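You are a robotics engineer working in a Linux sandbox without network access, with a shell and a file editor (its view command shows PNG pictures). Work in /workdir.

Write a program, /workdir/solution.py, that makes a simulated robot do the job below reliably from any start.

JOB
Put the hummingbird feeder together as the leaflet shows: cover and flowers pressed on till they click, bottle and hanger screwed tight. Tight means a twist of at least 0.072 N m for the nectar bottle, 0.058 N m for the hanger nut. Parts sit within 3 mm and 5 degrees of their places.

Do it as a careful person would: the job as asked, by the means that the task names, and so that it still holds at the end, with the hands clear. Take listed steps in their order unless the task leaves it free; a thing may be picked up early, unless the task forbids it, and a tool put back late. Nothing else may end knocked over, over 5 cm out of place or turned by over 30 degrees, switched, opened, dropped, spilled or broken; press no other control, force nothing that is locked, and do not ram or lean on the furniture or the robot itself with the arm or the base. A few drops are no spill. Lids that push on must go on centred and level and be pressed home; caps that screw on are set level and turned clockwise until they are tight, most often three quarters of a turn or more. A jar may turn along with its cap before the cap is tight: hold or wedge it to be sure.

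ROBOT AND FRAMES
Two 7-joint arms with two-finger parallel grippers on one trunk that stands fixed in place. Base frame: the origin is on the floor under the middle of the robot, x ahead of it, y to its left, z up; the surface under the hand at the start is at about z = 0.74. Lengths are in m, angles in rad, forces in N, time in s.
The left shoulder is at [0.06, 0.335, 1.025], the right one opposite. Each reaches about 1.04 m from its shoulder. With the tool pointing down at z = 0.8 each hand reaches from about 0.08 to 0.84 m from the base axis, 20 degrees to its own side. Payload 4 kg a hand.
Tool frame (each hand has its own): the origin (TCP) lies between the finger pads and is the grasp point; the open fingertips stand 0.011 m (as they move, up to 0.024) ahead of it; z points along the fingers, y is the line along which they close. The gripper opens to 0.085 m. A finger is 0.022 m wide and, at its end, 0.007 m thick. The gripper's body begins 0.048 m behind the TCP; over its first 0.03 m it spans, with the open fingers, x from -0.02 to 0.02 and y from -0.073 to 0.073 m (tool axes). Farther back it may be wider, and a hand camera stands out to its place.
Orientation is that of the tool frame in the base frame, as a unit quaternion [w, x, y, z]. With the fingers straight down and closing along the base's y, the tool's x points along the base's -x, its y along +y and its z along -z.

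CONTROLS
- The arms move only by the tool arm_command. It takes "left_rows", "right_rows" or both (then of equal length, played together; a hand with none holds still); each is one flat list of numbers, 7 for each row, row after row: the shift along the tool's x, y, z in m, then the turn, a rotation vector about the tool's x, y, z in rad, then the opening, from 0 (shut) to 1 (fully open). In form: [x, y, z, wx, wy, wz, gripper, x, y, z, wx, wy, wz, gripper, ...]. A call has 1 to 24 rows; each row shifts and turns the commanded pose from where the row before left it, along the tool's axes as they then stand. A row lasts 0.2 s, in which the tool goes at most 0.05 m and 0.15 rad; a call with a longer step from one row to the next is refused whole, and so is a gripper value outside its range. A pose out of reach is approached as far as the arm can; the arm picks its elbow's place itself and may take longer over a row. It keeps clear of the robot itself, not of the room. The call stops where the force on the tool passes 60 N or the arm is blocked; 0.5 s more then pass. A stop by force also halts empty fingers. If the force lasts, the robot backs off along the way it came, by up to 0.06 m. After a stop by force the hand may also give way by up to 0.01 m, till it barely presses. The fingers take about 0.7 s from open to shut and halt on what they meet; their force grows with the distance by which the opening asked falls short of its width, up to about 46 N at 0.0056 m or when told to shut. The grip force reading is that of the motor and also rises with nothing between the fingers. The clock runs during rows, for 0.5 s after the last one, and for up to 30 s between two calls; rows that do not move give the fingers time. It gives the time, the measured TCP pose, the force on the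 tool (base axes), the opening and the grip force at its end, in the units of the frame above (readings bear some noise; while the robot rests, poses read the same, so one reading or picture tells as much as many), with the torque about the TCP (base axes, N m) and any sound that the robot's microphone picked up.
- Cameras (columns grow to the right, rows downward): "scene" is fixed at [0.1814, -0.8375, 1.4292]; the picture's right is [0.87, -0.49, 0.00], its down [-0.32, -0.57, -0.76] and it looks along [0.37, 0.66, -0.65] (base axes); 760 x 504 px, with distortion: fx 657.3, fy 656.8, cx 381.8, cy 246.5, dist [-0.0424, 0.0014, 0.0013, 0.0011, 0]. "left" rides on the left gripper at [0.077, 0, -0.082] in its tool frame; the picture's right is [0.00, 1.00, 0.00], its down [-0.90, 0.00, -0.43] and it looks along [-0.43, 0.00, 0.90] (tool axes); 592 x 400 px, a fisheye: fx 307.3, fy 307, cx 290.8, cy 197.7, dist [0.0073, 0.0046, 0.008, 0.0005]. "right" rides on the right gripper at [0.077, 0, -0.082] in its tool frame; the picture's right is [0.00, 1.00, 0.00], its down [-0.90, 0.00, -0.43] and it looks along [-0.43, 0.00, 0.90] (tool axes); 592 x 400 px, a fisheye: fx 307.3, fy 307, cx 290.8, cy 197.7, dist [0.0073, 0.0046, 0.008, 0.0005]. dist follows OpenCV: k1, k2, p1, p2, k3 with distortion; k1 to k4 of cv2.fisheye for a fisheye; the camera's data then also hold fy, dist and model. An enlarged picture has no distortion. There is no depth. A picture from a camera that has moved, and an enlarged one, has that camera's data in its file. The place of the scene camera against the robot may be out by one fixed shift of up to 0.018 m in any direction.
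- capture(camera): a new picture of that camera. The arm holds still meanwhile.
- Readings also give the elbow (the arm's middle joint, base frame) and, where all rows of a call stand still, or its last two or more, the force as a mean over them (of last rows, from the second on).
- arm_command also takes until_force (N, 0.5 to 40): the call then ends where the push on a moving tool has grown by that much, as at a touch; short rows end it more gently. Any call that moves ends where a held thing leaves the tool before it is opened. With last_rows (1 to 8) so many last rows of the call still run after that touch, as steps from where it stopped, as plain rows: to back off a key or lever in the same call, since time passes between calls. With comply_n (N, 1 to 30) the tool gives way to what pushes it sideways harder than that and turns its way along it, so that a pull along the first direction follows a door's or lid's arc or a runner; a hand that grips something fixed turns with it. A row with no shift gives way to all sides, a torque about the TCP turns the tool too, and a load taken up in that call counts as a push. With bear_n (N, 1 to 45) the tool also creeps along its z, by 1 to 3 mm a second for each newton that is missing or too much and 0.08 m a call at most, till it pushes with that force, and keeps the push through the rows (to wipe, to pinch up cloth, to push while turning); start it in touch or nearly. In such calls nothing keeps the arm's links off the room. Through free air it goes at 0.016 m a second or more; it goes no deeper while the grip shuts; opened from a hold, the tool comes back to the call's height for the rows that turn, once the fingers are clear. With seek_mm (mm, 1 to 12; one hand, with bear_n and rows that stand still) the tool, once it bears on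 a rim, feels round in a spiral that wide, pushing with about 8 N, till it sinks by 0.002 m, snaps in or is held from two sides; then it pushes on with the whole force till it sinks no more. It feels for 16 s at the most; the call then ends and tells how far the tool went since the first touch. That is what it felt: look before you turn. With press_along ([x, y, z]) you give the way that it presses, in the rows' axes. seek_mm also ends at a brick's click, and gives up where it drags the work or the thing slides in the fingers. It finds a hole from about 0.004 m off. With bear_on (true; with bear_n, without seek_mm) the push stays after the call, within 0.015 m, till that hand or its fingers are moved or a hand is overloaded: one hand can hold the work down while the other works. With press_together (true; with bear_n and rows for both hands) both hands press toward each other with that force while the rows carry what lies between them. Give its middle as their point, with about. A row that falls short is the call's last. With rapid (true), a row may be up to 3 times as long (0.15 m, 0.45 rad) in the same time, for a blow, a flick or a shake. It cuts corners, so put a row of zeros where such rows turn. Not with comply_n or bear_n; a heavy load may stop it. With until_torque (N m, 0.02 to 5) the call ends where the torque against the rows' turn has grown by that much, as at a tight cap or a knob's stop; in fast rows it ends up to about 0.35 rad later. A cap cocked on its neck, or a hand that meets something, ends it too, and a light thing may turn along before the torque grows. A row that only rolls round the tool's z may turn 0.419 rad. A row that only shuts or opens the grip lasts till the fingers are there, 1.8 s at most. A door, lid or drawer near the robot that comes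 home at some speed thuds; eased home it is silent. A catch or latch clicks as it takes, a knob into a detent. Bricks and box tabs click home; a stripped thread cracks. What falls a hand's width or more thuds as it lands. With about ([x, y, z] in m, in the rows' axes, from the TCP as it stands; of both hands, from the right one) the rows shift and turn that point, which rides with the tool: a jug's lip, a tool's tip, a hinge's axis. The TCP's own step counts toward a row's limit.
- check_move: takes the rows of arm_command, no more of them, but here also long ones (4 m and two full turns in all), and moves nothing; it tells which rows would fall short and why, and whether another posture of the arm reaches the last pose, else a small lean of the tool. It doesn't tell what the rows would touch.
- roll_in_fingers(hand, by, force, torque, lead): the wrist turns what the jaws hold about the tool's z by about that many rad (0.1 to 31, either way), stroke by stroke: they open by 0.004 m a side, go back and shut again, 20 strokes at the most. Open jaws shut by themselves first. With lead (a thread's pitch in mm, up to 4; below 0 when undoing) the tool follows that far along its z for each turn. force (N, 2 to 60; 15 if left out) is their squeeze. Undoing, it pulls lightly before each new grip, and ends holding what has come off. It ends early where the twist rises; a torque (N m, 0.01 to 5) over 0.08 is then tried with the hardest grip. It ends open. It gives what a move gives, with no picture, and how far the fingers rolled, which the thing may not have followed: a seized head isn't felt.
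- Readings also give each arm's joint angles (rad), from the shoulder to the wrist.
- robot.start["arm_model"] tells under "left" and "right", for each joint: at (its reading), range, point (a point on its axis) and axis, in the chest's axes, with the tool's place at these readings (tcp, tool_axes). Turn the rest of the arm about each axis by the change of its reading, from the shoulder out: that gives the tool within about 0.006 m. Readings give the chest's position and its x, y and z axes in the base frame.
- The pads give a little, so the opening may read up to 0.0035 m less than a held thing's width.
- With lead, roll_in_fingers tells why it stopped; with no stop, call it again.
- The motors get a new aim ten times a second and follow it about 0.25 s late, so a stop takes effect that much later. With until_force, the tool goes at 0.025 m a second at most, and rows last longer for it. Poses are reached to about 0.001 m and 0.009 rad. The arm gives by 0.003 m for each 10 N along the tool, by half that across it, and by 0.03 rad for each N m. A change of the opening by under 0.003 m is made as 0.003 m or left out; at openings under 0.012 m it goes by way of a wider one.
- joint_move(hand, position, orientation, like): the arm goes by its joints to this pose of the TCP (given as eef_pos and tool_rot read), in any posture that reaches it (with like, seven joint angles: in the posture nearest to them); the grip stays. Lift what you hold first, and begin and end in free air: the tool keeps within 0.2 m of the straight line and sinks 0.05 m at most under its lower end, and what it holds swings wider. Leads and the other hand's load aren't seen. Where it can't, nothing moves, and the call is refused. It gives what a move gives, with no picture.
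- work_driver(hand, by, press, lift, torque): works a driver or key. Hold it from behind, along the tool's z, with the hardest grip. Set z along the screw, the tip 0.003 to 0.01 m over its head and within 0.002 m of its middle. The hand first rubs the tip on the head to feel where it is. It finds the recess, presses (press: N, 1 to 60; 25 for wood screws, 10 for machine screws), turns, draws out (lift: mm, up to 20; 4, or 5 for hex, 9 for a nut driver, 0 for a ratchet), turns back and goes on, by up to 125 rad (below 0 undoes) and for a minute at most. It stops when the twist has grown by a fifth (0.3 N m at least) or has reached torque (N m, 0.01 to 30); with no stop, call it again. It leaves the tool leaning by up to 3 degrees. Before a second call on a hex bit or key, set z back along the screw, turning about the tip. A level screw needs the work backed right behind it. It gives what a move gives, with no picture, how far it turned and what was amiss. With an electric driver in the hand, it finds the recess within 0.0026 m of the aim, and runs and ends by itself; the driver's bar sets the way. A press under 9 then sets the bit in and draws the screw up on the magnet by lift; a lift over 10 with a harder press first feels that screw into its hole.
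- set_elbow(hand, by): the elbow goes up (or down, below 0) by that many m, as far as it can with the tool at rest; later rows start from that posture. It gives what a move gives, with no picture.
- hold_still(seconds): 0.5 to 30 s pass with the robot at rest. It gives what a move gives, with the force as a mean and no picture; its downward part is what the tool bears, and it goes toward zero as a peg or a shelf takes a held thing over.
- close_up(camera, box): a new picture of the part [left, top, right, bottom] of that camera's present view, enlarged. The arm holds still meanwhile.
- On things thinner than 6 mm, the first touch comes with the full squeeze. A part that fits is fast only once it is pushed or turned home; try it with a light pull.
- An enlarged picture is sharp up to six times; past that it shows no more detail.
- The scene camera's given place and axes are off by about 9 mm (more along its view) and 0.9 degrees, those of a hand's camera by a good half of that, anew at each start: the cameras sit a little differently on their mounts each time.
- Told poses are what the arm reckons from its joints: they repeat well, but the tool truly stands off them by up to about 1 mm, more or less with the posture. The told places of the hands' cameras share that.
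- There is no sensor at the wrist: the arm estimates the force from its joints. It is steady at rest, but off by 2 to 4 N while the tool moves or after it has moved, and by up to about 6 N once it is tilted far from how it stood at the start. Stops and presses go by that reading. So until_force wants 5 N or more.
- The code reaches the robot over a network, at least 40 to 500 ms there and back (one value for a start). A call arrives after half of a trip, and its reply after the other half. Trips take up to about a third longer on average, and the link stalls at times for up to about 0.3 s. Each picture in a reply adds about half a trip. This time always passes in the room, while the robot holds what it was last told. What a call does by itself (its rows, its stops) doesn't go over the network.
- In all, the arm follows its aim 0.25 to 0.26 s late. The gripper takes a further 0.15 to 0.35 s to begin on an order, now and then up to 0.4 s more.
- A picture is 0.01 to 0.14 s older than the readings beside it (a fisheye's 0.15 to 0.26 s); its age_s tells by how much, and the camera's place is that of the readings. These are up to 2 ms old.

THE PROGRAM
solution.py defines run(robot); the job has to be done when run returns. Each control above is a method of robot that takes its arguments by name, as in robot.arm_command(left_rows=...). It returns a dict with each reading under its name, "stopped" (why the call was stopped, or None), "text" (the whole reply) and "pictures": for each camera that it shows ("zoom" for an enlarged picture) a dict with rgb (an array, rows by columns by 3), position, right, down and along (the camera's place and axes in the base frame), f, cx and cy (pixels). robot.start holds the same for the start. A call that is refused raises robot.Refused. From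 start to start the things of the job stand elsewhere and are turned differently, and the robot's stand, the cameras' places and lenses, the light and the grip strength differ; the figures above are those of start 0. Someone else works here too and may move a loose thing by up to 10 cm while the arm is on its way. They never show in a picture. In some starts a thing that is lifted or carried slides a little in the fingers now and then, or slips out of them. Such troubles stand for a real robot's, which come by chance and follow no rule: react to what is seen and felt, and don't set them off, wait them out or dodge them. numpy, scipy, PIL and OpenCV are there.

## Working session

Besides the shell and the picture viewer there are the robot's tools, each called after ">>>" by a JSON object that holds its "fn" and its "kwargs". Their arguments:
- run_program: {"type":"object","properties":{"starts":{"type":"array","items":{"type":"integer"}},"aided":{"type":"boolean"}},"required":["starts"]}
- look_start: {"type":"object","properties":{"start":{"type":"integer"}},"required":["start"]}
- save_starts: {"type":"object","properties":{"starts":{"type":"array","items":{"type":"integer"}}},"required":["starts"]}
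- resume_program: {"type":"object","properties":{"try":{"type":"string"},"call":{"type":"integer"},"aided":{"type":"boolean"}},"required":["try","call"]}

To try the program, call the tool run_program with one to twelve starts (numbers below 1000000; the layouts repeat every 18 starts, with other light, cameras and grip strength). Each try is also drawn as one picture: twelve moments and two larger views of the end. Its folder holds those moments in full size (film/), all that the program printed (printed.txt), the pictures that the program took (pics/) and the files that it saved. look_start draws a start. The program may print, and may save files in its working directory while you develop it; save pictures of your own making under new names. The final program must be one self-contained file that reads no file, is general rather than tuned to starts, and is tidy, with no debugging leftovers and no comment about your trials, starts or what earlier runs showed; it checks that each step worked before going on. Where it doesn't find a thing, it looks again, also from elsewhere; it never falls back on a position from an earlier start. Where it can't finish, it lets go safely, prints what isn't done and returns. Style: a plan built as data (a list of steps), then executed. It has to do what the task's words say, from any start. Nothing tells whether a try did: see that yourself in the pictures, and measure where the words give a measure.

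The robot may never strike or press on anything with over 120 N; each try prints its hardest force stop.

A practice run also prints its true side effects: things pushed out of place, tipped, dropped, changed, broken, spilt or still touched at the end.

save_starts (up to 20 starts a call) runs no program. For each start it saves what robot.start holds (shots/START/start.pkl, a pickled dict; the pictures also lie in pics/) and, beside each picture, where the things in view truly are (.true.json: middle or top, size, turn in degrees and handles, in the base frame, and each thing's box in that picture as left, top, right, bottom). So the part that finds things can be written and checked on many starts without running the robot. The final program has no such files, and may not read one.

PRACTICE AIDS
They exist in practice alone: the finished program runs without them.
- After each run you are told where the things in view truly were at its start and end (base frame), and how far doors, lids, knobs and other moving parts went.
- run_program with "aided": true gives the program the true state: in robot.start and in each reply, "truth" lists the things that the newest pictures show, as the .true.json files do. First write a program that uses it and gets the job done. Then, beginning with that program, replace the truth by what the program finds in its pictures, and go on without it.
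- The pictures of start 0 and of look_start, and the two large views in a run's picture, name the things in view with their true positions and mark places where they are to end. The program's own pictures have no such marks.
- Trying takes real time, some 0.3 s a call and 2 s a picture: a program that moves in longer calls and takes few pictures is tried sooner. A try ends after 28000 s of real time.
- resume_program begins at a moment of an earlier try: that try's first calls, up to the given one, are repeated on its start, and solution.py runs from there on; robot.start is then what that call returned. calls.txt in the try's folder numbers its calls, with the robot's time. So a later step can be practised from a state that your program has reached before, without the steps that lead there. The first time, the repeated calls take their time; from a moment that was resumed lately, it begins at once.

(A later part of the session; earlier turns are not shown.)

```bash
cd /workdir; cat dev/src/a_head.py
```

```text
"""Puts the hummingbird feeder together, in the order of its leaflet.

The hand cameras find the parts by laying outlines of their known shapes over the pictures.
Each part is measured again in the fingers, next to its seat, before it goes in, and each
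step is checked by depth, sound, torque and a last picture before the next one begins.
"""
import itertools
from collections import Counter, namedtuple
from contextlib import suppress

import cv2
import numpy as np
from numpy.linalg import inv, norm
from scipy.ndimage import gaussian_filter1d, maximum_filter1d
from scipy.spatial.transform import Rotation

MM = 0.001
DEG = np.pi / 180
TABLE = 0.74
UP = np.array([0.0, 0.0, 1.0])

# One step of the job. The part is aimed by the "guide" features of the feeder, which it sees
# from "aside" mm beside its seat. The heights are those of its foot, in mm over the table:
# "clear" on the rim of what it goes onto, "entered" once it is past that, "seat" at home.
# "twist" is the torque that counts as tight.
Step = namedtuple("Step", "action kind guide aside clear entered seat twist", defaults=[None] * 6)

PLAN = [
    Step("site", "basin"),
    Step("make_room", "basin"),
    Step("rest", "ring", ("basin",), 0, 28, 11, 6),
    Step("snap", "cover", ("basin", "perch"), 80, 28, 25, 21),
    *[Step("snap", "flower", ("hole", "dot"), 5, 31.2, 27, 21)] * 6,
    Step("tamp", "seal", ("dot",), 20, 52.5, 60, 32),
    Step("screw", "bottle", ("dot",), 45, 52.5, 50.5, 40, 0.072),
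    Step("rest", "guard", ("tip",), 72, 204, 147, 142),
    Step("rest", "moat", ("tip",), 38, 204, 181, 176),
    Step("screw", "nut", ("tip",), 20, 204, 202, 195.5, 0.058),
]

# How a part is held, in mm: its width in the jaws, their opening on the way in, the height
# on its axis that the pads cross, how far the tips go past that, the height they must stay
# over, the radius of the wall if it is pinched by its rim, the opening asked to hold it, and
# by how much the width felt may differ.
Grip = namedtuple("Grip", "width opening height past floor rim shut play",
                  defaults=[0, 0, None, 0, 0, 3.2])

TOP_GRIPS = {
    "basin": Grip(3.2, 20, 22, 8, 8, rim=58.6),
    "ring": Grip(5.4, 16, 9, 4.5, 1, rim=84.9),
    "cover": Grip(49.2, 63, 22, 9, 11.5),
    "flower": Grip(24, 35, 18.5, 5.5, 12.5),
    "seal": Grip(29, 48, 4, 3.6, 0.2, shut=29),
    "bottle": Grip(24.4, 40, 117, 3.5, 113),
    "guard": Grip(25.6, 42, 29, 5, 22),
    "moat": Grip(44.2, 58, 11, 5, 1.5),
    "nut": Grip(4.9, 38, 27, 8, 17),
}
SIDE_GRIPS = {"bottle": Grip(56, 74, 68, 12), "nut": Grip(21.2, 35, 3, 7)}

TAMPING = 7 * MM
SITE_RADIUS = 0.115
ATTEMPTS = 8


class Setback(Exception):
    """Something did not go as intended; the step is taken up again after a fresh look."""


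class NoWay(Setback):
    """No pose for the task is both free and within reach. No load has been moved."""


# ------------------------------------------------------------------------------- geometry

def turn(vector):
    return Rotation.from_rotvec(vector).as_matrix()


def turn_vector(axes):
    return Rotation.from_matrix(axes).as_rotvec()


def pose(position=(0, 0, 0), axes=np.eye(3)):
    result = np.eye(4)
    result[:3, :3], result[:3, 3] = axes, position
    return result


def shifted(place, by):
    return pose(place[:3, 3] + by, place[:3, :3])


def backed(tool, distance):
    return shifted(tool, -distance * tool[:3, 2])


def turned_about(point, vector):
    axes = turn(vector)
    return pose(point - axes @ point, axes)


def apply(place, points):
    return points @ place[:3, :3].T + place[:3, 3]


def angle(a, b):
    return np.arctan2(norm(np.cross(a, b)), np.dot(a, b))


def swing(a, b):
    """The shortest turn that takes direction a to direction b."""
    axis = np.cross(a, b)
    return axis / max(norm(axis), 1e-12) * angle(a, b)


def difference(a, b):
    """Distance and angle between two poses."""
    return norm(a[:3, 3] - b[:3, 3]), norm(turn_vector(a[:3, :3].T @ b[:3, :3]))


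def between(a, b, share):
    return pose(a[:3, 3] + share * (b - a)[:3, 3],
                a[:3, :3] @ turn(share * turn_vector(a[:3, :3].T @ b[:3, :3])))


def wrap(value):
    return (value + np.pi) % (2 * np.pi) - np.pi


def ramp(value, low, high):
    return max(0.0, (value - low) / (high - low))


def heading(yaw):
    return np.array([np.cos(yaw), np.sin(yaw), 0.0])


def ahead_of(tool):
    """The level direction in which the hand's camera looks."""
    return turn(swing(tool[:3, 2], -UP)) @ -tool[:3, 0]


def downward(yaw, tilt=0.0):
    """Tool axes: the camera looks towards the heading yaw, the fingers lean that way by tilt."""
    return turn(yaw * UP) @ turn([0, -tilt, 0]) @ np.diag([-1.0, 1.0, -1.0])


# --------------------------------------------------------------------------------- shapes
# A shape is a list of convex pieces, given in mm round the part's own upright axis.

Piece = namedtuple("Piece", "tag colour points level")


def piece(tag, colour, points, level=None):
    points = np.array(points, float) * MM
    return Piece(tag, colour, points, points[:, 2].mean() if level is None else level * MM)


def spots(radius, count, phase=0.0):
    around = phase + np.arange(count) * 2 * np.pi / count
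    return radius * np.stack([np.cos(around), np.sin(around)], axis=1)


def block(tag, colour, *spans):
    lines = [np.linspace(a, b, 2 + int(abs(b - a) / 21)) for a, b in spans]
    return piece(tag, colour, list(itertools.product(*lines)))


def round_piece(tag, colour, profile, centre=(0, 0), level=None):
    """A turned piece with the profile [(radius, height), ...]."""
    corners = int(np.clip(12 + max(r for r, _ in profile), 16, 72))
    return piece(tag, colour, [(*(centre + spot), z) for r, z in profile
                               for spot in spots(r, corners)], level)


def hoop(tag, colour, radii, heights, count=36):
    return [piece(tag, colour, [(r * np.cos(a), r * np.sin(a), z) for r in radii for z in heights
                                for a in (k + np.array([0, 0.5, 1])) * 2 * np.pi / count])
            for k in range(count)]


def petal(way):
    rings = ((5.3, 6.75, 12.6), (6.9, 6.5, 21.5), (6.9, 5.7, 22.2))
    return piece("flower", "yellow", [(*(out * way + spot), z) for out, radius, z in rings
                                      for spot in spots(radius, 18)])


def spoke(yaw):
    corners = np.array(list(itertools.product((64, 83), (-2.5, 2.5), (4, 9))))
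    return piece("spoke", "green", corners @ turn(yaw * UP).T)


def eyelet_side(index):
    return piece("nut", "yellow", [
        ((11.1 + out) * np.cos(a), across, 26 + (11.1 + out) * np.sin(a))
        for a in (index * 30 * DEG, (index + 1) * 30 * DEG) for out, across in spots(2.46, 8)])


SHAPES = {
    "basin": [round_piece("basin", "red", [(66.1, 0), (66.1, 6)]),
              round_piece("basin", "red", [(60.2, 6), (60.2, 15.3)], level=7),
              round_piece("basin", "red", [(60.2, 15.3), (60.2, 26.8), (59.2, 28)])],
    "ring": [*hoop("perch", "green", (82.7, 87.5), (4.8, 14.1)),
             *hoop("collar", "green", (61.4, 65.3), (0, 8.7)),
             *[spoke((30 + 60 * k) * DEG) for k in range(6)]],
    "cover": [round_piece("cover", "red", [(64, 0), (64, 9.2), (63, 10.2)]),
              *[round_piece("hole", "dark", [(5.1, 10.2)], centre) for centre in spots(45, 6)],
              round_piece("cover", "red", [(24.6, 10.2), (24.6, 31.5)])],
    "flower": [round_piece("flower", "yellow", [(3.6, 0), (4.3, 4), (4.4, 13)], level=11),
               *[petal(way) for way in spots(1, 5, 18 * DEG)],
               round_piece("dot", "dark", [(2.53, 16.4)], level=22),
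               round_piece("bore", "dark", [(1.6, 0)])],
    "seal": hoop("seal", "white", (12, 19), (8,), 16),
    "bottle": [round_piece("glass", "glass", [(15.8, 0), (15.8, 16)]),
               round_piece("glass", "glass", [(15.8, 16), (24.7, 34)]),
               *[round_piece("glass", "glass", [(24.7, z), (24.7, z + 17)])
                 for z in range(34, 100, 17)],
               round_piece("cap", "red", [(28.75, 100.2), (28.75, 109), (19.8, 111.8)]),
               round_piece("cap", "red", [(12, 111.8), (12, 120)]),
               *[round_piece("rod", "yellow", [(3.9, z), (3.9, z + 4.25)])
                 for z in np.arange(120, 154, 4.25)],
               round_piece("tip", "yellow", [(3.9, 154), (3.9, 161), (2.8, 164)])],
    "guard": [round_piece("guard", "green", [(55.9, 0), (55.9, 4.1), (12.8, 22)]),
              round_piece("guard", "green", [(12.8, 22), (12.8, 34)], level=33)],
    "moat": [round_piece("moat", "red", [(22.1, 0), (22.1, 19.6)], level=19.6)],
    "nut": [round_piece("nut", "yellow", [(10.6, 0), (10.6, 11.5), (6, 14)]),
            *[eyelet_side(k) for k in range(12)]],
    "holder": [block("holder", "brown", (x, x + 12.5), (y, y + 12.5), (0, 18))
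               for x in np.arange(-50, 50, 12.5) for y in np.arange(-75, 75, 12.5)],
}

# The tilts, in degrees, at which a part comes to rest, and the turn that leaves it alike.
RESTS = {"flower": (0, 57, 90, 180), "bottle": (89.5, 0), "nut": (108.8, 0)}
PERIODS = {"ring": 60, "cover": 60, "flower": 72, "nut": 180, "holder": 180}
COLOURS = {"basin": "red", "cover": "red", "moat": "red", "bottle": "red", "ring": "green",
           "guard": "green", "holder": "brown", "flower": "yellow", "nut": "yellow",
           "seal": "white"}

# Clear or mirroring pieces, whose outline shows only from the side.
FAINT = ("glass", "rod")


class Body:
    """A shape at a pose."""

    def __init__(self, kind, place, pieces=None):
        self.kind, self.place = kind, place
        self.pieces = SHAPES[kind] if pieces is None else pieces

    def at(self, place):
        return Body(self.kind, place, self.pieces)

    @property
    def position(self):
        return self.place[:3, 3]

    @property
    def axis(self):
        return self.place[:3, 2]

    @property
    def tilt(self):
        return angle(self.axis, UP)

    @property
    def radius(self):
        return max(norm(part.points[:, :2], axis=1).max() for part in self.pieces)

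    @property
    def size(self):
        return norm(self.points() - self.middle(), axis=1).max()

    @property
    def bottom(self):
        return min(self.points()[:, 2].min(), self.position[2])

    def points(self, colour=None):
        return apply(self.place, np.vstack([p.points for p in self.pieces
                                            if colour in (None, p.colour)]))

    def middle(self, colour=None):
        points = self.points(colour)
        return (points.min(axis=0) + points.max(axis=0)) / 2

    def columns(self):
        """Upright cylinders round the pieces, as rows of x, y, radius and top."""
        rows = []
        for part in self.pieces:
            points = apply(self.place, part.points)
            centre = points[:, :2].mean(axis=0)
            wall = 3.5 * MM if part.colour == "glass" else 0
            rows.append([*centre, norm(points[:, :2] - centre, axis=1).max() + wall,
                         points[:, 2].max() + wall])
        return np.array(rows)

    def spun(self, by):
        return self.at(self.place @ pose(axes=turn(by * UP)))

    def centred(self, point):
        return self.at(shifted(self.place, point - self.middle()))

    def squashed(self, share):
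        """This body, given in a tool's frame, pressed together by the fingers."""
        squash = self.place[:3, :3].T @ np.diag([1, share, 1]) @ self.place[:3, :3]
        return Body(self.kind, self.place,
                    [part._replace(points=part.points @ squash) for part in self.pieces])

    def only(self, keep):
        return Body(self.kind, self.place, list(filter(keep, self.pieces)))

    def centres(self, tag):
        return [p.points[:, :2].mean(axis=0) for p in self.pieces if p.tag == tag]

    def joined(self, other, tag=None):
        """This body with another one fixed to it. A hole that the other one fills is left out."""
        local = inv(self.place) @ other.place
        own = [p for p in self.pieces
               if p.tag != "hole" or norm((p.points.mean(axis=0) - local[:3, 3])[:2]) > 5 * MM]
        return Body(self.kind, self.place, own + [
            Piece(tag or p.tag, p.colour, apply(local, p.points), p.level + local[2, 3])
            for p in other.pieces if p.tag != "spoke"])


def fingertip(opening):
    """How far the fingertips stand ahead of the TCP."""
    return np.sqrt(0.0571 ** 2 - (opening / 2 - 0.0049) ** 2) - 0.0326


def hand_shape(opening, closing_to=None):
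    """The gripper in its tool frame; the tips are taken as far out as they come in closing."""
    half = opening / 2 / MM
    tip = fingertip(closing_to or opening) / MM
    pieces = [block("palm", "hand", (-20, 20), (-42, 42), (-100, -48)),
              block("rear", "hand", (65, 100), (-13, 13), (-115, -80)),
              block("rear", "hand", (-55, -37), (-20, 20), (-118, -80)),
              block("rear", "hand", (35, 81), (-45, 45), (-160, -140)),
              *[piece("rear", "hand", [(*spot, z) for spot in spots(48, 14)])
                for z in range(-360, -100, 28)]]
    for side in (1, -1):
        for tag, thickness, across, along in (("finger", 11, (0, 7), (-38, 0)),
                                              ("finger", 9, (6, 13), (-44, -6)),
                                              ("palm", 18, (-4, 32), (-75, -42))):
            pieces.append(block(tag, "hand", (-thickness, thickness),
                                side * (half + np.array(across)), tip + np.array(along)))
    return pieces


def hand_points(opening, closing_to=None):
    return np.vstack([part.points for part in hand_shape(opening, closing_to)])


def leaflet_shape(width):
    """The leaflet leans back along x from its foot, which runs along y."""
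    edges = np.linspace(0, width / MM, 2 + int(width / 0.02))
    return [piece("leaflet", "white", [(x, y, z) for x in (back, back + 20) for y in ends
                                       for z in (0, min(270, 1.8 * x))])
            for back in range(0, 200, 20) for ends in zip(edges, edges[1:])]
```

```bash
cd /workdir; cat dev/src/e_job.py
```

```text
# -------------------------------------------------------------------------------- the job

class Job:
    """Works through the plan. The basin grows into the feeder as parts are joined to it."""

    def __init__(self, robot):
        self.bench = Bench(robot)
        self.steps = list(PLAN)

    @property
    def feeder(self):
        if not self.bench.all_of("basin"):
            raise Setback("the basin is not to be seen")
        return self.bench.all_of("basin")[0]

    def work(self):
        setbacks, surveyed = 0, False
        while self.steps and setbacks < ATTEMPTS:
            step = self.steps[0]
            try:
                if not surveyed:
                    self.take_stock(step)
                    surveyed = True
                getattr(self, step.action)(step)
                self.steps.pop(0)
                setbacks = self.bench.link.clicks = 0
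            except Setback as setback:
                print(f"{step.kind}: {setback}")
                setbacks, surveyed = setbacks + 1, False

    def clear_hands(self):
        """Sets down what the hands hold and takes them home."""
        bench = self.bench
        for arm in sorted(bench.arms, key=lambda arm: -arm.tool[2, 3]):
            if arm.load:
                with suppress(Setback):
                    bench.put_down(arm, bench.free_places(arm.held, [arm]))
            if arm.load:
                bench.lower(arm)
            elif arm.opening < arm.width + MM:
                arm.set_opening(min(arm.width + 0.012, FULL_OPENING))
            bench.park(arm)

    def take_stock(self, step):
        """Finds all that is still needed; the first time, the cameras are calibrated as well."""
        bench = self.bench
        if bench.things:
            self.clear_hands()
        for arm in bench.arms:
            arm.swing_home()
        wanted = Counter([later.kind for later in self.steps if later.seat] + ["basin", "holder"])
        kept = [self.find_feeder()] if step.seat else []
        bench.things = bench.all_of("leaflet")[-2:] + kept
        sightings = bench.survey(wanted)
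        for arm in bench.arms:
            if not arm.eye.calibrated:
                bench.calibrate(arm)
                for body, view in sightings.items():
                    if view.eye is arm.eye and body in bench.things:
                        guesses = resting(body.kind, body.middle(COLOURS[body.kind]))
                        bench.replace(body, best_match(candidates(view, guesses, 0.015)) or body)
        for kind in bench.missing(wanted):
            if kind == step.kind and step.seat:
                hints = [Body(kind, pose(self.seat_point(seat, step.seat)))
                         for seat in self.seats(step)]
                bench.search(kind, self.seat_point((0, 0), step.seat), 0.075, hints)
            for spot in bench.leads(kind):
                if kind in bench.missing(wanted):
                    bench.search(kind, spot, 0.04)

    def find_feeder(self):
        """Finds the partly built feeder again, where it stood or else near that place."""
        bench, feeder = self.bench, self.feeder
        for slants in ((20, 10), (40, 30)):
            arm = bench.look_from(feeder.position, (0.42, 0.5), slants, bench.arms)
            view = arm.zoom(feeder.points(), 0.11)
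            seen = best_match([settle(view, best_spin(view, best_spin(view, feeder, 0.11), 0.02)),
                               settle(view, feeder)], 0.3)
            if seen:
                return bench.replace(feeder, seen)
        raise Setback("the feeder is not to be seen")

    def site(self, step):
        """Shifts the basin if the ring has no room round it or no hand works over it at ease."""
        bench, basin = self.bench, self.feeder
        rings = bench.all_of("ring")

        def merit(spot, room):
            reach = min(norm((spot - arm.shoulder)[:2]) for arm in bench.arms)
            gap = min([room - 0.088] + [norm(spot - ring.position) - 0.154 for ring in rings])
            return -norm(spot - basin.position) - 3 * max(0, reach - 0.625) - 20 * max(0, 0.006 - gap)

        others = bench.columns(without=[basin, *rings])
        present = merit(basin.position, gaps(basin.position[None], others)[0].min(initial=1))
        scored = [(merit(spot, room), spot) for spot, room in bench.open_spots([basin, *rings])]
        better = [spot for score, spot in best_first(scored)[:6] if score > present + 0.01]
        if better:
            arm = bench.pick(basin)
            bench.locate(arm, bench.put_down(arm, better))

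    def make_room(self, step):
        """Moves away the bottle or the nut if the feeder would grow up too close to it."""
        bench, site = self.bench, self.feeder.position
        for part in [body for body in bench.things if body.kind in SIDE_GRIPS]:
            if norm((part.points() - site)[:, :2], axis=1).min() < SITE_RADIUS:
                arm = bench.pick(part, anyhow=True)
                bench.put_down(arm, bench.free_places(arm.held, bench.arms))

    def rest(self, step):
        """Lets a part down to where it rests by its own weight."""
        part, seat = self.in_seat(step)
        if part:
            return self.join(part, seat, step)
        arm, seat = self.bring(step)
        self.inspect(arm, self.bench.release(arm), seat, step)

    def snap(self, step):
        """Presses a part in, harder and harder, till it has clicked."""
        bench = self.bench
        part, seat = self.in_seat(step)
        if part and bench.link.clicks > 0:
            return self.join(part, seat, step)
        arm, seat = (bench.pick(part), seat) if part else self.bring(step)
        try:
            for force in (12, 18, 26, 35, 45):
                if bench.link.clicks < 1:
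                    arm.press(force)
            if arm.reading("contact_force")[2] > 5:
                arm.press(2)
        finally:
            part = arm.load and bench.release(arm)
        if bench.link.clicks < 1:
            raise Setback(f"the {step.kind} does not click")
        self.inspect(arm, part, seat, step)

    def tamp(self, step):
        """Drops the seal into the collar, pushes it down with the fingertips and feels it there."""
        bench, seat = self.bench, (0, 0)
        if any(norm(part.position - self.seat_point(seat, step.seat)) > 0.024
               for part in bench.all_of(step.kind)):
            bench.release(self.bring(step)[0], 0.025)
        over = self.seat_point(seat, step.clear + 15) + fingertip(TAMPING) * UP
        arm = bench.approach([Option(0, arm, pose(over, downward(yaw)))
                              for arm in bench.arms for yaw in YAWS],
                             hand_points(TAMPING), opening=TAMPING).arm
        arm.centre(over)
        top = arm.aim
        arm.move(shifted(top, (step.seat - step.clear - 10) * MM * UP), until_force=6, pace=0.005)
        arm.press(12)
        thickness = arm.tool[2, 3] - fingertip(TAMPING) - self.seat_point(seat, step.seat)[2]
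        arm.press(2)
        arm.move(top)
        seal = Body(step.kind, np.eye(4))
        if abs(thickness - seal.points()[:, 2].max()) > 2.5 * MM:
            raise Setback(f"the {step.kind} is not felt in its place")
        bench.things = [body for body in bench.things if body.kind != step.kind]
        self.join(seal, seat, step)

    def screw(self, step):
        """Sets a part on its thread and turns it tight."""
        bench = self.bench
        part, seat = self.in_seat(step)
        arm, seat = (bench.pick(part, to_screw=True), seat) if part else self.bring(step)
        try:
            self.tighten(arm, step)
        finally:
            part = arm.load and bench.release(arm)
        self.inspect(arm, part, seat, step)

    def in_seat(self, step):
        """A part that a setback has left in a seat, and that seat; None for both if there is none."""
        for part, seat in itertools.product(self.bench.all_of(step.kind), self.seats(step)):
            offset = part.position - self.seat_point(seat, step.entered + 1)
            if norm(offset[:2]) < 4 * MM and offset[2] < 0 and part.tilt < 8 * DEG:
                return part, seat
        return None, None

    def bring(self, step):
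        """Takes the nearest part to a seat. Gives the arm, which still holds it, and the seat.

        A part that is not held properly and upright, or not by a hand that reaches the seat, is
        passed to the other hand or set down in the open and taken anew.
        """
        bench, site = self.bench, self.feeder.position
        workers = [arm for arm in bench.arms if arm.serves(site)] or [
            min(bench.arms, key=lambda arm: norm(site - arm.shoulder))]
        helpers = [bench.other(arm) for arm in workers]
        if not bench.all_of(step.kind):
            raise Setback(f"no {step.kind} is to be seen")
        part = min(bench.all_of(step.kind), key=lambda body: norm(body.position - site))
        for _ in range(5):
            sideways = grip_for(part) in SIDE_GRIPS.values()
            arm = bench.pick(part, helpers if sideways else workers, anyhow=True)
            bench.draw_out(arm)
            with suppress(NoWay):
                if arm.grip in SIDE_GRIPS.values():
                    arm = bench.hand_over(arm, self.feeder)
                if arm.grip is TOP_GRIPS[step.kind] and angle(arm.load.axis, -UP) < 26 * DEG:
                    return arm, self.insert(arm, step)
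            part = bench.put_down(arm, bench.free_places(arm.held, workers))
        raise Setback(f"the {step.kind} cannot be brought to its seat")

    def seats(self, step):
        return self.feeder.centres("hole") if step.kind == "flower" else [(0, 0)]

    def seat_point(self, seat, height):
        point = apply(self.feeder.place, np.array([*seat, 0]))
        return np.array([*point[:2], TABLE + height * MM])

    @staticmethod
    def height(arm):
        """The height of the load's foot over the table, in mm."""
        return (arm.held.position[2] - TABLE) / MM

    def insert(self, arm, step):
        """Lowers the load onto its seat till it touches. Gives the seat."""
        bench = self.bench
        lowest = step.clear + 3 if step.action == "tamp" else step.seat
        options = []
        for seat, yaw in itertools.product(self.seats(step), YAWS):
            stage = holding(arm.load, yaw, self.seat_point(seat, step.clear + 25))
            point = self.seat_point(seat, lowest)
            poses = stroke(holding(arm.load, yaw, point), point, 5 if step.action == "screw" else 1)
            options.append(Option(0, arm, shifted(stage, step.aside * MM * heading(yaw)),
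                                  poses + [backed(poses[-1], 0.05)], (seat, yaw)))
        hand = hand_points(arm.grip.opening * MM, arm.grip.width * MM)
        choice = bench.approach(options, hand, room=0.004)
        seat, yaw = choice.detail
        for feel in (False, True):
            self.measure(arm, step)
            over = self.seat_point(seat, step.clear + 5)
            arm.move(holding(arm.load, yaw, over + 0.02 * UP), holding(arm.load, yaw, over), pace=0.02)
            arm.centre(over)
            arm.move(shifted(arm.aim, (step.seat - step.clear - 10) * MM * UP), until_force=6,
                     pace=0.005)
            if feel and self.height(arm) > step.entered:
                arm.press(12, seek_mm=4)
            if self.height(arm) < step.entered:
                return seat
            if abs(self.height(arm) - step.clear) < 5:
                on_rim = shifted(arm.held.place, (step.clear - self.height(arm)) * MM * UP)
                arm.load = arm.load.at(inv(arm.tool) @ on_rim)
            arm.move(shifted(arm.aim, (choice.stage - arm.aim)[2, 3] * UP), choice.stage)
        raise Setback(f"the {step.kind} does not go in")

    def measure(self, arm, step):
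        """Measures the load in the fingers and the feeder under it in one picture."""
        feeder = self.feeder
        guide = feeder.only(lambda piece: piece.tag in step.guide)
        view, held = arm.zoom(np.vstack([arm.held.points(), guide.points()]), 0.01), arm.held
        pivot = backed(view.tool, arm.grip.past * MM - fingertip(arm.width))
        held = best_match([follow(view, held, (4, 1, 4, 1, 3, 8), pivot)], 0.45)
        if held is None:
            raise Setback(f"the {step.kind} is not seen in the fingers as it was taken")
        arm.load = held.at(inv(view.tool) @ held.place)
        view.screens.append(held)
        match = align([view], feeder, (5, 5, 0.1, 0.02, 0.02, 3), feeder.place, step.guide,
                      (8, 4, 2, 1, 0.8))
        if not trusted(match, 0.5):
            raise Setback("the feeder is no longer where it was")
        self.bench.replace(feeder, match.body)

    def tighten(self, arm, step):
        """Turns by half turns, bearing down on the feeder, till two in a row show the twist."""
        axis, first = arm.held.position, ahead_of(arm.aim)
        down = max(step.seat + 2.5, self.height(arm) - 0.6 * (step.entered - 2 - step.seat))
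        push, twists = 10, [0]
        for _ in range(16):
            before = self.height(arm)
            arm.move(*stroke(arm.aim, axis, 24)[1:], bear_n=push)
            twists.append(arm.twist())
            part, height = arm.held, self.height(arm)
            arm.press(1)
            if min(twists[-2:]) > 1.2 * step.twist:
                if height < down:
                    return
                break
            if before - height < 0.25 or twists[-1] > step.twist:
                push = min(push + 2, 16)
            arm.set_opening(arm.grip.opening * MM)
            part = part.at(shifted(part.place, (axis - part.position) * [1, 1, 0]))
            tool = gripping(part.position + arm.grip.height * MM * UP,
                            downward(np.arctan2(first[1], first[0])), arm.grip, arm.grip.past)
            arm.move(*stroke(tool, axis, 24)[::-1])
            arm.close(arm.grip, step.kind)
            arm.load = part.at(inv(arm.tool) @ part.place)
        raise Setback(f"the {step.kind} does not screw down")

    def inspect(self, arm, part, seat, step):
        """Checks in a picture that the part that was let go sits in its place, and joins it.

        Screwing drags the feeder along, so then it is the part that tells where the feeder is.
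        """
        screwed = step.action == "screw"
        if screwed:
            self.centre_feeder_on(part)
        seated = self.seated(part, seat, step)
        view = arm.zoom(seated.points(), 0.012)
        match = align([view], seated.joined(self.feeder, "behind"), (4, 4, 0.1, 0.1, 0.1, 5),
                      seated.place, {piece.tag for piece in part.pieces}, (8, 5, 2.5, 1.2, 0.8))
        offset = norm(match.body.position - seated.position)
        if not trusted(match, 0.3) or offset > (12 if screwed else 6) * MM:
            raise Setback(f"the {step.kind} is not in its place")
        if screwed:
            self.centre_feeder_on(match.body)
        self.join(part.at(match.body.place), seat, step)

    def centre_feeder_on(self, part):
        shift = (part.position - self.feeder.position) * [1, 1, 0]
        self.bench.replace(self.feeder, self.feeder.at(shifted(self.feeder.place, shift)))

    def seated(self, part, seat, step):
        return part.at(pose(self.seat_point(seat, step.seat),
                            turn(swing(part.axis, UP)) @ part.place[:3, :3]))

    def join(self, part, seat, step):
        if part in self.bench.things:
            self.bench.things.remove(part)
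        self.bench.replace(self.feeder, self.feeder.joined(self.seated(part, seat, step)))


def run(robot):
    job = Job(robot)
    job.work()
    try:
        job.clear_hands()
    except Setback as setback:
        print(f"while clearing the hands: {setback}")
    if job.steps:
        print("Not done:", ", ".join(step.kind for step in job.steps))
    else:
        print("The feeder is together.")
```

```bash
cd /workdir; cat dev/src/b_vision.py
```

```text
# ------------------------------------------------------------------------------- pictures

CAMERA = pose((0.077, 0, -0.0813), turn([0, -25.5 * DEG, 0]) @ turn(90 * DEG * UP))


class Eye:
    """A hand camera: its lens, its error on the mount and the colour it gives the table."""

    def __init__(self, picture):
        self.lens = picture
        self.mount = np.eye(4)
        self.calibrated = False
        self.wood = None


def project(lens, camera, points):
    local = (points - camera[:3, 3]) @ camera[:3, :3]
    centre = np.array([lens["cx"], lens["cy"]])
    if lens.get("model") != "fisheye":
        return local[..., :2] / np.maximum(local[..., 2:], 0.003) * lens["f"] + centre
    radius = np.maximum(norm(local[..., :2], axis=-1, keepdims=True), 1e-9)
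    slant = np.arctan2(radius, local[..., 2:])
    bent = slant * np.polyval([*lens["dist"][::-1], 1], np.minimum(slant, 1.3) ** 2)
    return local[..., :2] / radius * bent * [lens["f"], lens["fy"]] + centre


def chroma(rgb):
    """Redness and blueness against green, which do not depend on the brightness."""
    logs = np.log(rgb + 8.0)
    return logs[..., 0] - logs[..., 1], logs[..., 2] - logs[..., 1]


def paleness(rgb, wood):
    red, blue = chroma(rgb)
    return blue - wood[1] - (red - wood[0])


def has_colour(rgb, colour, wood):
    red, blue = chroma(rgb)
    red, blue = red - wood[0], blue - wood[1]
    if colour == "red":
        return (red + 1.5 * np.maximum(blue, 0) > 0.43) & (red > 0.17) & (blue > -0.35)
    if colour == "green":
        return (red + 0.7 * np.minimum(blue, 0) < -0.27) & (red < -0.07) & (blue < 0.14)
    if colour == "yellow":
        return (blue < -0.38) & (red > -0.2) & (red < np.maximum(0.5, -blue))
    if colour == "brown":
        return (red > 0.13) & (red < 0.6) & (blue > -0.55) & (rgb[..., 1] < 0.62 * wood[2])
    if colour == "glass":
        return (blue - red > 0.15) & (red < -0.08) & (rgb[..., 1] > 0.35 * wood[2])
    return (blue - red > 0.04) & (red > -0.3) & (rgb[..., 1] > 0.45 * wood[2])


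def colour_mask(rgb, colour, wood):
    """Where a picture has a colour. White has to be paler than what lies round it."""
    mask = has_colour(rgb, colour, wood)
    if colour == "white":
        pale = np.clip(128 + 400 * paleness(rgb, wood), 0, 255)
        mask &= pale > cv2.medianBlur(pale.astype(np.uint8), 75) + 400 * 0.12
    return mask


def is_border(inner, outer, colour, wood):
    """Whether a colour ends between these inner and outer samples."""
    if colour == "dark":
        darker = inner[..., 0] < 0.62 * outer[..., 0]
        return np.any([has_colour(outer, round_it, wood)
                       & (darker | ~has_colour(inner, round_it, wood))
                       for round_it in ("red", "yellow")], axis=0)
    if colour == "white":
        brighter = np.log((inner[..., 1] + 8) / (outer[..., 1] + 8))
        return has_colour(inner, colour, wood) & (
            paleness(inner, wood) - paleness(outer, wood) + 0.3 * brighter > 0.1)
    return has_colour(inner, colour, wood) & ~has_colour(outer, colour, wood)


class View:
    """A picture from a hand camera, with the hand and its load that stand in front of it."""

    def __init__(self, picture, eye, opening):
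        self.picture, self.eye = picture, eye
        self.rgb = cv2.GaussianBlur(picture["rgb"].astype(np.float32), (0, 0), 0.7)
        self.told = pose(picture["position"],
                         np.array([picture["right"], picture["down"], picture["along"]]).T)
        self.tool = self.told @ inv(CAMERA)
        self.screens = [Body("hand", self.tool,
                             [p for p in hand_shape(opening) if p.tag != "rear"])]

    @property
    def camera(self):
        return self.told @ self.eye.mount

    def project(self, points):
        return project(self.picture, self.camera, points)

    def sample(self, pixels):
        pixels = pixels.astype(np.float32)
        return cv2.remap(self.rgb, pixels[..., 0], pixels[..., 1], cv2.INTER_LINEAR,
                         borderMode=cv2.BORDER_CONSTANT)

    def pixels_per_metre(self, point):
        return self.picture["f"] / ((point - self.camera[:3, 3]) @ self.camera[:3, 2])

    def level_shift(self, point, pixels):
        """The level shift of a point that moves it by so many pixels in an enlarged picture."""
        lens, camera = self.picture, self.camera
        seen = (self.project(point) + pixels - [lens["cx"], lens["cy"]]) / lens["f"]
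        ray = camera[:3, :3] @ [*seen, 1]
        return camera[:3, 3] + ray * (point[2] - camera[2, 3]) / ray[2] - point


Painted = namedtuple("Painted", "piece points pixels hull")


def paint(view, bodies, scale=1.0):
    """Paints the bodies' pieces from far to near. Each pixel tells its piece, or -1."""
    height, width = np.round(np.array(view.rgb.shape[:2]) * scale).astype(int)
    canvas = np.full((height, width), -1, np.int16)
    painted = []
    for body in bodies:
        points = body.points()
        pixels = np.clip(view.project(points), -4000, 4000)
        starts = np.cumsum([0] + [len(p.points) for p in body.pieces])
        facing = np.sign(body.axis @ (view.camera[:3, 3] - body.middle()))
        for index in np.argsort([facing * p.level for p in body.pieces], kind="stable"):
            span = slice(starts[index], starts[index + 1])
            hull = cv2.convexHull(pixels[span].astype(np.float32), returnPoints=False)[:, 0]
            corners = ((pixels[span][hull] + 0.5) * scale - 0.5) * 16
            cv2.fillConvexPoly(canvas, np.round(corners).astype(np.int32), len(painted), shift=4)
            painted.append(Painted(body.pieces[index], points[span], pixels[span], hull))
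    return canvas, painted


def outline(view, body, tags):
    """Points on the body's visible colour borders, with their normals in the picture."""
    end_on = abs(np.cos(angle(body.axis, view.camera[:3, 3] - body.middle()))) > 0.7
    canvas, painted = paint(view, [body] + view.screens)
    colours = np.array([p.piece.colour for p in painted] + [""])
    edges = [(np.full(len(p.hull), number), p.points[p.hull], np.roll(p.points[p.hull], -1, 0),
              p.pixels[p.hull], np.roll(p.pixels[p.hull], -1, 0))
             for number, p in enumerate(painted[:len(body.pieces)])
             if (tags is None or p.piece.tag in tags) and not (end_on and p.piece.tag in FAINT)]
    owner, begin, end, first, last = (np.concatenate(column) for column in zip(*edges))
    length = np.maximum(norm(last - first, axis=1), 1e-6)
    run = np.concatenate([[0], np.cumsum(length)])
    marks = np.arange(2, run[-1], 4.0)
    edge = np.searchsorted(run, marks) - 1
    share = ((marks - run[edge]) / length[edge])[:, None]
    points = begin[edge] + share * (end - begin)[edge]
    pixels = first[edge] + share * (last - first)[edge]
    normals = ((last - first) / length[:, None])[edge, ::-1] * [1, -1]
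    keep = np.all((pixels > 5) & (pixels < np.array(canvas.shape[::-1]) - 6), axis=1)
    owner, points, pixels, normals = owner[edge][keep], points[keep], pixels[keep], normals[keep]
    inner, outer = (canvas[tuple(np.round(pixels + step * normals).astype(int).T[::-1])]
                    for step in (-2.5, 2.5))
    keep = (colours[inner] == colours[owner]) & (colours[outer] != colours[owner]) & (outer < owner)
    return points[keep], normals[keep], colours[owner[keep]]


def find_edges(view, pixels, normals, colours, reach):
    """How far along each normal the border of that colour lies, and whether there is one."""
    steps = np.arange(-reach - 3, reach + 3.01, 0.5)
    profiles = view.sample(pixels[:, None] + normals[:, None] * steps[None, :, None])
    slope = norm(gaussian_filter1d(profiles, 1.4, axis=1, order=1), axis=2)
    inner, outer = profiles[:, :-12], profiles[:, 12:]
    border = np.zeros(inner.shape[:2], bool)
    for colour in set(colours):
        rows = colours == colour
        border[rows] = is_border(inner[rows], outer[rows], colour, view.eye.wood)
    strength = slope[:, 6:-6] * border * np.exp(-0.5 * (steps[6:-6] / reach) ** 2)
    best = np.argmax(strength, axis=1) + 6
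    before, peak, after = (slope[np.arange(len(best)), best + k] for k in (-1, 0, 1))
    fine = 0.25 * (before - after) / np.minimum(before - 2 * peak + after, -1e-6)
    return steps[best] + np.clip(fine, -0.5, 0.5), border.any(axis=1)


# A body laid over a picture, with the lengths of its outline that lie on an edge and off one.
Match = namedtuple("Match", "body found missed")


def trusted(match, share=0.6, length=15 * MM):
    return match.found > length and match.found > share * (match.found + match.missed)


def align(views, body, slack, pivot=None, tags=None, reaches=(5, 2.5, 1.2, 0.8), mount_slack=None):
    """Moves the body till its outline lies on the edges in the pictures.

    slack tells how far it may shift (mm) and turn (degrees) along the axes of the pivot pose.
    With mount_slack the camera's error on its mount is solved for as well.
    """
    eye = views[0].eye
    pivot = pose(body.middle()) if pivot is None else pivot
    units = np.array([MM] * 3 + [DEG] * 3)
    spread = np.concatenate([np.multiply(part, units) for part in (slack, mount_slack) if part])
    first_mount = eye.mount

    def motion(x):
        return pivot @ pose(x[:3], turn(x[3:6])) @ inv(pivot)

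    def mount(x):
        return first_mount @ pose(x[6:9], turn(x[9:])) if mount_slack else first_mount

    def misfit(x, sightings):
        move, error = motion(x), mount(x)
        return np.concatenate([
            np.sum((project(view.picture, view.told @ error, apply(move, points)) - edges)
                   * normals, axis=1) / scale
            for view, points, normals, edges, scale in sightings])

    x = np.zeros(len(spread))
    for reach in reaches:
        eye.mount, move, sightings, spacings, total = mount(x), motion(x), [], [], 0.0
        for view in views:
            now = body.at(move @ body.place)
            scale = view.pixels_per_metre(now.middle())
            points, normals, colours = outline(view, now, tags)
            if len(points) == 0:
                continue
            pixels = view.project(points)
            offsets, seen = find_edges(view, pixels, normals, colours, max(3, reach * MM * scale))
            sightings.append((view, apply(inv(move), points[seen]), normals[seen],
                              (pixels + offsets[:, None] * normals)[seen], scale))
            spacings += [4 / scale] * int(seen.sum())
            total += 4 / scale * np.sum(seen | (colours != "glass"))
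        if len(spacings) < 6:
            eye.mount = first_mount
            return Match(body, 0.0, max(total, MM))
        softness = max(0.25, reach / 4) * MM
        shares = np.array(spacings) / max(4 * MM, total / (16 * len(views)))
        for _ in range(5):
            residual = misfit(x, sightings)
            slopes = np.stack([misfit(x + 0.01 * step, sightings) - residual
                               for step in np.diag(spread)], axis=1) / 0.01
            weights = shares / (softness ** 2 + residual ** 2)
            x = x - spread * np.linalg.solve(
                slopes.T @ (weights[:, None] * slopes) + np.eye(len(x)),
                slopes.T @ (weights * residual) + x / spread)
    eye.mount = mount(x)
    found = float(np.sum(np.array(spacings)[abs(misfit(x, sightings)) < 0.75 * MM]))
    return Match(body.at(motion(x) @ body.place), found, total - found)


def follow(view, body, slack, pivot):
    """Aligns a body, but keeps its height along the pivot's z unless its size speaks against it.

    The pivot's z points down, the way that a thing is more likely to have gone.
    """
    reaches = (9, 5, 2.5, 1.2, 0.8)
    match = align([view], body, slack, pivot, reaches=reaches)
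    slide = (match.body.position - body.position) @ pivot[:3, 2]
    if -2 < slide / max(MM, 28 * MM ** 2 / body.radius) < 1:
        match = align([view], body, (*slack[:2], 0.1, *slack[3:]), pivot, reaches=reaches)
    return match


def overlaps(view, guesses, reach, known=()):
    """Slides each guess over the table to where its colours fit; gives (score, body) pairs."""
    scale = 0.25
    small = cv2.resize(view.rgb, None, fx=scale, fy=scale, interpolation=cv2.INTER_AREA)
    hidden = paint(view, [*known, *view.screens], scale)[0] >= 0
    margin = int(np.ceil(reach * view.pixels_per_metre(guesses[0].middle()) * scale))
    masks = {}
    results = []
    for guess in guesses:
        canvas, painted = paint(view, [guess], scale)
        colours = np.array([p.piece.colour for p in painted] + [""])
        scores, total = 0.0, 0
        for colour in set(colours) - {"", "dark"}:
            inside = (colours == colour)[canvas].astype(np.uint8)
            band = cv2.dilate(inside, np.ones((3, 3)), iterations=4) - inside
            if not (inside.any() and band.any()):
                continue
            if colour not in masks:
                mask = np.where(hidden, 0.4, colour_mask(small, colour, view.eye.wood))
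                masks[colour] = np.pad(mask.astype(np.float32), margin, constant_values=0.4)
            weights = inside / inside.sum() - band / band.sum()
            scores = scores + inside.sum() * cv2.matchTemplate(
                masks[colour], weights.astype(np.float32), cv2.TM_CCORR)
            total += inside.sum()
        _, score, _, where = cv2.minMaxLoc(scores / total) if total else (0, 0, 0, (0, 0))
        shift = view.level_shift(guess.middle(), (np.array(where) - margin) / scale)
        results.append((score, guess.at(shifted(guess.place, shift))))
    return results


def best_first(scored):
    return sorted(scored, key=lambda entry: -entry[0])


def best_spin(view, body, reach):
    """The body slid and turned about its own axis to where its colours fit best."""
    period = PERIODS.get(body.kind, 1) if body.pieces is SHAPES[body.kind] else 360
    return best_first(overlaps(view, [body.spun(by * DEG) for by in range(0, period, 6)],
                               reach))[0][1]


def best_match(matches, share=0.6):
    """The body of the trusted match that explains most, a level one in case of doubt."""
    good = [(match.found - 2 * match.missed + 0.025 * (np.sin(match.body.tilt) < 0.1), match.body)
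            for match in matches if trusted(match, share)]
    return best_first(good)[0][1] if good else None


def resting(kind, spot, support=TABLE):
    """The ways in which a part can rest with its main colour at a spot."""
    guesses = []
    for tilt in RESTS.get(kind, (0,)):
        period = PERIODS.get(kind, 1) if tilt in (0, 180) else 360
        for yaw in np.arange(0, period, 5 if period == 60 else 12):
            body = Body(kind, pose(axes=turn(yaw * DEG * UP) @ turn([tilt * DEG, 0, 0])))
            shift = [*(spot - body.middle(COLOURS[kind]))[:2], support - body.bottom]
            guesses.append(body.at(shifted(body.place, shift)))
    return guesses


def settle(view, body):
    """Lays a resting body exactly over the picture."""
    lying = 5 * DEG < body.tilt < 175 * DEG
    height, lean = (2, 10) if lying and body.kind == "flower" else (0.2, 0.5 if lying else 0.05)
    if not view.eye.calibrated:
        height = 5
    plain = not lying and body.kind not in PERIODS and len(body.pieces) == len(SHAPES[body.kind])
    return align([view], body, (8, 8, height, lean, lean, 0.01 if plain else 10))


def shortlist(scored, count, apart):
    """The best guesses, leaving out those that are much like a better one."""
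    chosen = []
    for _, body in best_first(scored):
        if len(chosen) < count and all(body.kind != other.kind or angle(body.axis, other.axis) > apart
                                       for other in chosen):
            chosen.append(body)
    return chosen


def respun(view, body):
    return body.at(pose(body.position, best_spin(view, body, 0.002).place[:3, :3]))


def candidates(view, guesses, reach):
    """The likely ones among the guesses, each laid exactly over the picture, level ones first."""
    scored, matches = overlaps(view, guesses, reach), []
    likely = [entry for entry in scored if entry[0] > max(0.25, best_first(scored)[0][0] - 0.25)]
    for tilt in sorted({round(body.tilt, 2) for _, body in likely}, key=np.sin):
        alike = [entry for entry in likely if round(entry[1].tilt, 2) == tilt]
        for body in shortlist(alike, 4, 30 * DEG):
            matches.append(settle(view, body))
            if body.kind == "flower" and not trusted(matches[-1], 0.9):
                matches[-1] = settle(view, respun(view, matches[-1].body))
        if any(trusted(match, 0.85) for match in matches):
            break
    return matches


def attitudes(kind):
    """A part in all the attitudes in which it may have fallen."""
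    wide = kind in ("ring", "cover", "guard")
    step = 8 if wide or kind == "bottle" else 20
    return [Body(kind, pose(axes=turn(tilt * heading(yaw)))).spun(spin * DEG)
            for tilt in np.arange(0, 45 if wide else 181, step) * DEG
            for yaw in np.linspace(0, 2 * np.pi, 1 + int(360 / step * np.sin(tilt)), False)
            for spin in ((0, 45, 90, 135) if kind == "nut" else (0,))]


def crossing(views, points):
    """The point nearest to the lines of sight to these points, and how far they miss it."""
    rays = [point - view.camera[:3, 3] for view, point in zip(views, points)]
    across = [np.eye(3) - np.outer(ray, ray) / (ray @ ray) for ray in rays]
    centre = np.linalg.solve(sum(across) + 1e-3 * np.eye(3),
                             sum(a @ p for a, p in zip(across, points)) + 1e-3 * points[0])
    return centre, norm(across[0] @ (points[0] - centre))


def recognise_astray(views, kind, spot, reach, known, hints):
    """A part in any attitude and at any height, from two pictures; None if it is not there."""
    guesses = attitudes(kind)
    for sample, span in ((guesses[::3], reach), (guesses, 0.015)):
        sample, scored = [guess.centred(spot) for guess in sample], []
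        for pair in zip(*(overlaps(view, sample, span, known) for view in views)):
            centre, miss = crossing(views, [body.middle() for _, body in pair])
            body = pair[0][1].centred(centre)
            sunk = max(0, TABLE - body.bottom - 0.01)
            scored.append((pair[0][0] + pair[1][0] - (miss + sunk) / 0.03, body))
        spot = best_first(scored)[0][1].middle()
    matches = []
    for body in [*shortlist(scored, 8, (25 if kind == "flower" else 12) * DEG), *hints]:
        body = respun(views[0], align(views, body, (6, 6, 6, 10, 10, 10), reaches=(9, 5)).body)
        match = align(views, body, (6, 6, 6, 10, 10, 10), reaches=(6, 3, 2, 1.2, 0.8))
        if match.body.bottom > TABLE - 3 * MM:
            matches.append(match)
    return best_match(matches, 0.55)


CELL = 2 * MM
GRID = np.stack(np.meshgrid(np.arange(0.24, 1.0, CELL), np.arange(-0.66, 0.66, CELL),
                            TABLE + 0.01, indexing="ij"), axis=-1)[:, :, 0]


class TableMap:
    """A whole picture of a hand camera, spread out on the table."""

    def __init__(self, view):
        self.view = view
        self.pixels = view.project(GRID).astype(np.float32)
        self.rgb = view.sample(self.pixels)
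        self.hidden = self.covered(view.screens, 8)
        self.hidden[[0, -1]] = self.hidden[:, [0, -1]] = True

    def wood(self):
        """The table's redness, blueness and brightness, leaving out what the sun bleaches."""
        seen = self.rgb[~self.hidden & (abs(GRID[..., 0] - 0.58) < 0.15)]
        red, blue = chroma(seen)
        warm = red - blue >= min(0.22, np.percentile(red - blue, 70))
        return np.median([red[warm], blue[warm], seen[warm, 1]], axis=1)

    def covered(self, bodies, margin):
        """The cells that lie behind these bodies or outside the picture."""
        canvas = (paint(self.view, bodies)[0] >= 0).astype(np.uint8)
        canvas = cv2.dilate(canvas, np.ones((3, 3)), iterations=margin)
        return cv2.remap(canvas, self.pixels, None, cv2.INTER_NEAREST, borderValue=1) > 0

    def patches(self, colour, left_out):
        """The connected patches of a colour as masks, the largest first."""
        mask = colour_mask(self.rgb, colour, self.view.eye.wood) & ~left_out
        mask = cv2.morphologyEx(mask.astype(np.uint8), cv2.MORPH_CLOSE, np.ones((3, 3)))
        _, labels, stats, _ = cv2.connectedComponentsWithStats(mask)
        areas = stats[1:, cv2.CC_STAT_AREA] * CELL ** 2
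        return [labels == k + 1 for k in np.argsort(-areas) if areas[k] > 120 * MM ** 2]

    def leaflet(self):
        """The leaflet, if it is in view, by the edge where printed paper rises from the table."""
        wood = self.view.eye.wood
        lit = (self.rgb[..., 1] > 0.5 * wood[2]) & ~self.hidden
        pale = np.where(lit, paleness(self.rgb, wood), np.nan)
        before, behind = np.roll(pale, 3, axis=0), np.roll(pale, -3, axis=0)
        red = has_colour(self.rgb, "red", wood) & ~self.hidden
        printed = cv2.dilate(red.astype(np.uint8), np.ones((45, 71)), anchor=(35, 0)) > 0
        edge = GRID[(behind - before > 0.06) & (before > -0.3) & printed]
        lines = []
        for yaw in np.arange(-20, 20.1, 0.5) * DEG:
            depth = np.round(edge @ heading(yaw) / CELL).astype(int)
            middle = np.convolve(np.bincount(depth, minlength=5), np.ones(5), "same").argmax()
            lines.append((edge[abs(depth - middle) <= 2], yaw))
        foot, yaw = max(lines, key=lambda line: len(line[0]))
        foot = foot[np.argsort(foot[:, 1])]
        foot = max(np.split(foot, 1 + np.flatnonzero(np.diff(foot[:, 1]) > 0.05)), key=len)
        if len(foot) * CELL / 5 < 0.12:
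            return []
        return [Body("leaflet", pose([*foot[0, :2], TABLE], turn(yaw * UP)),
                     leaflet_shape(norm(foot[-1] - foot[0])))]
```

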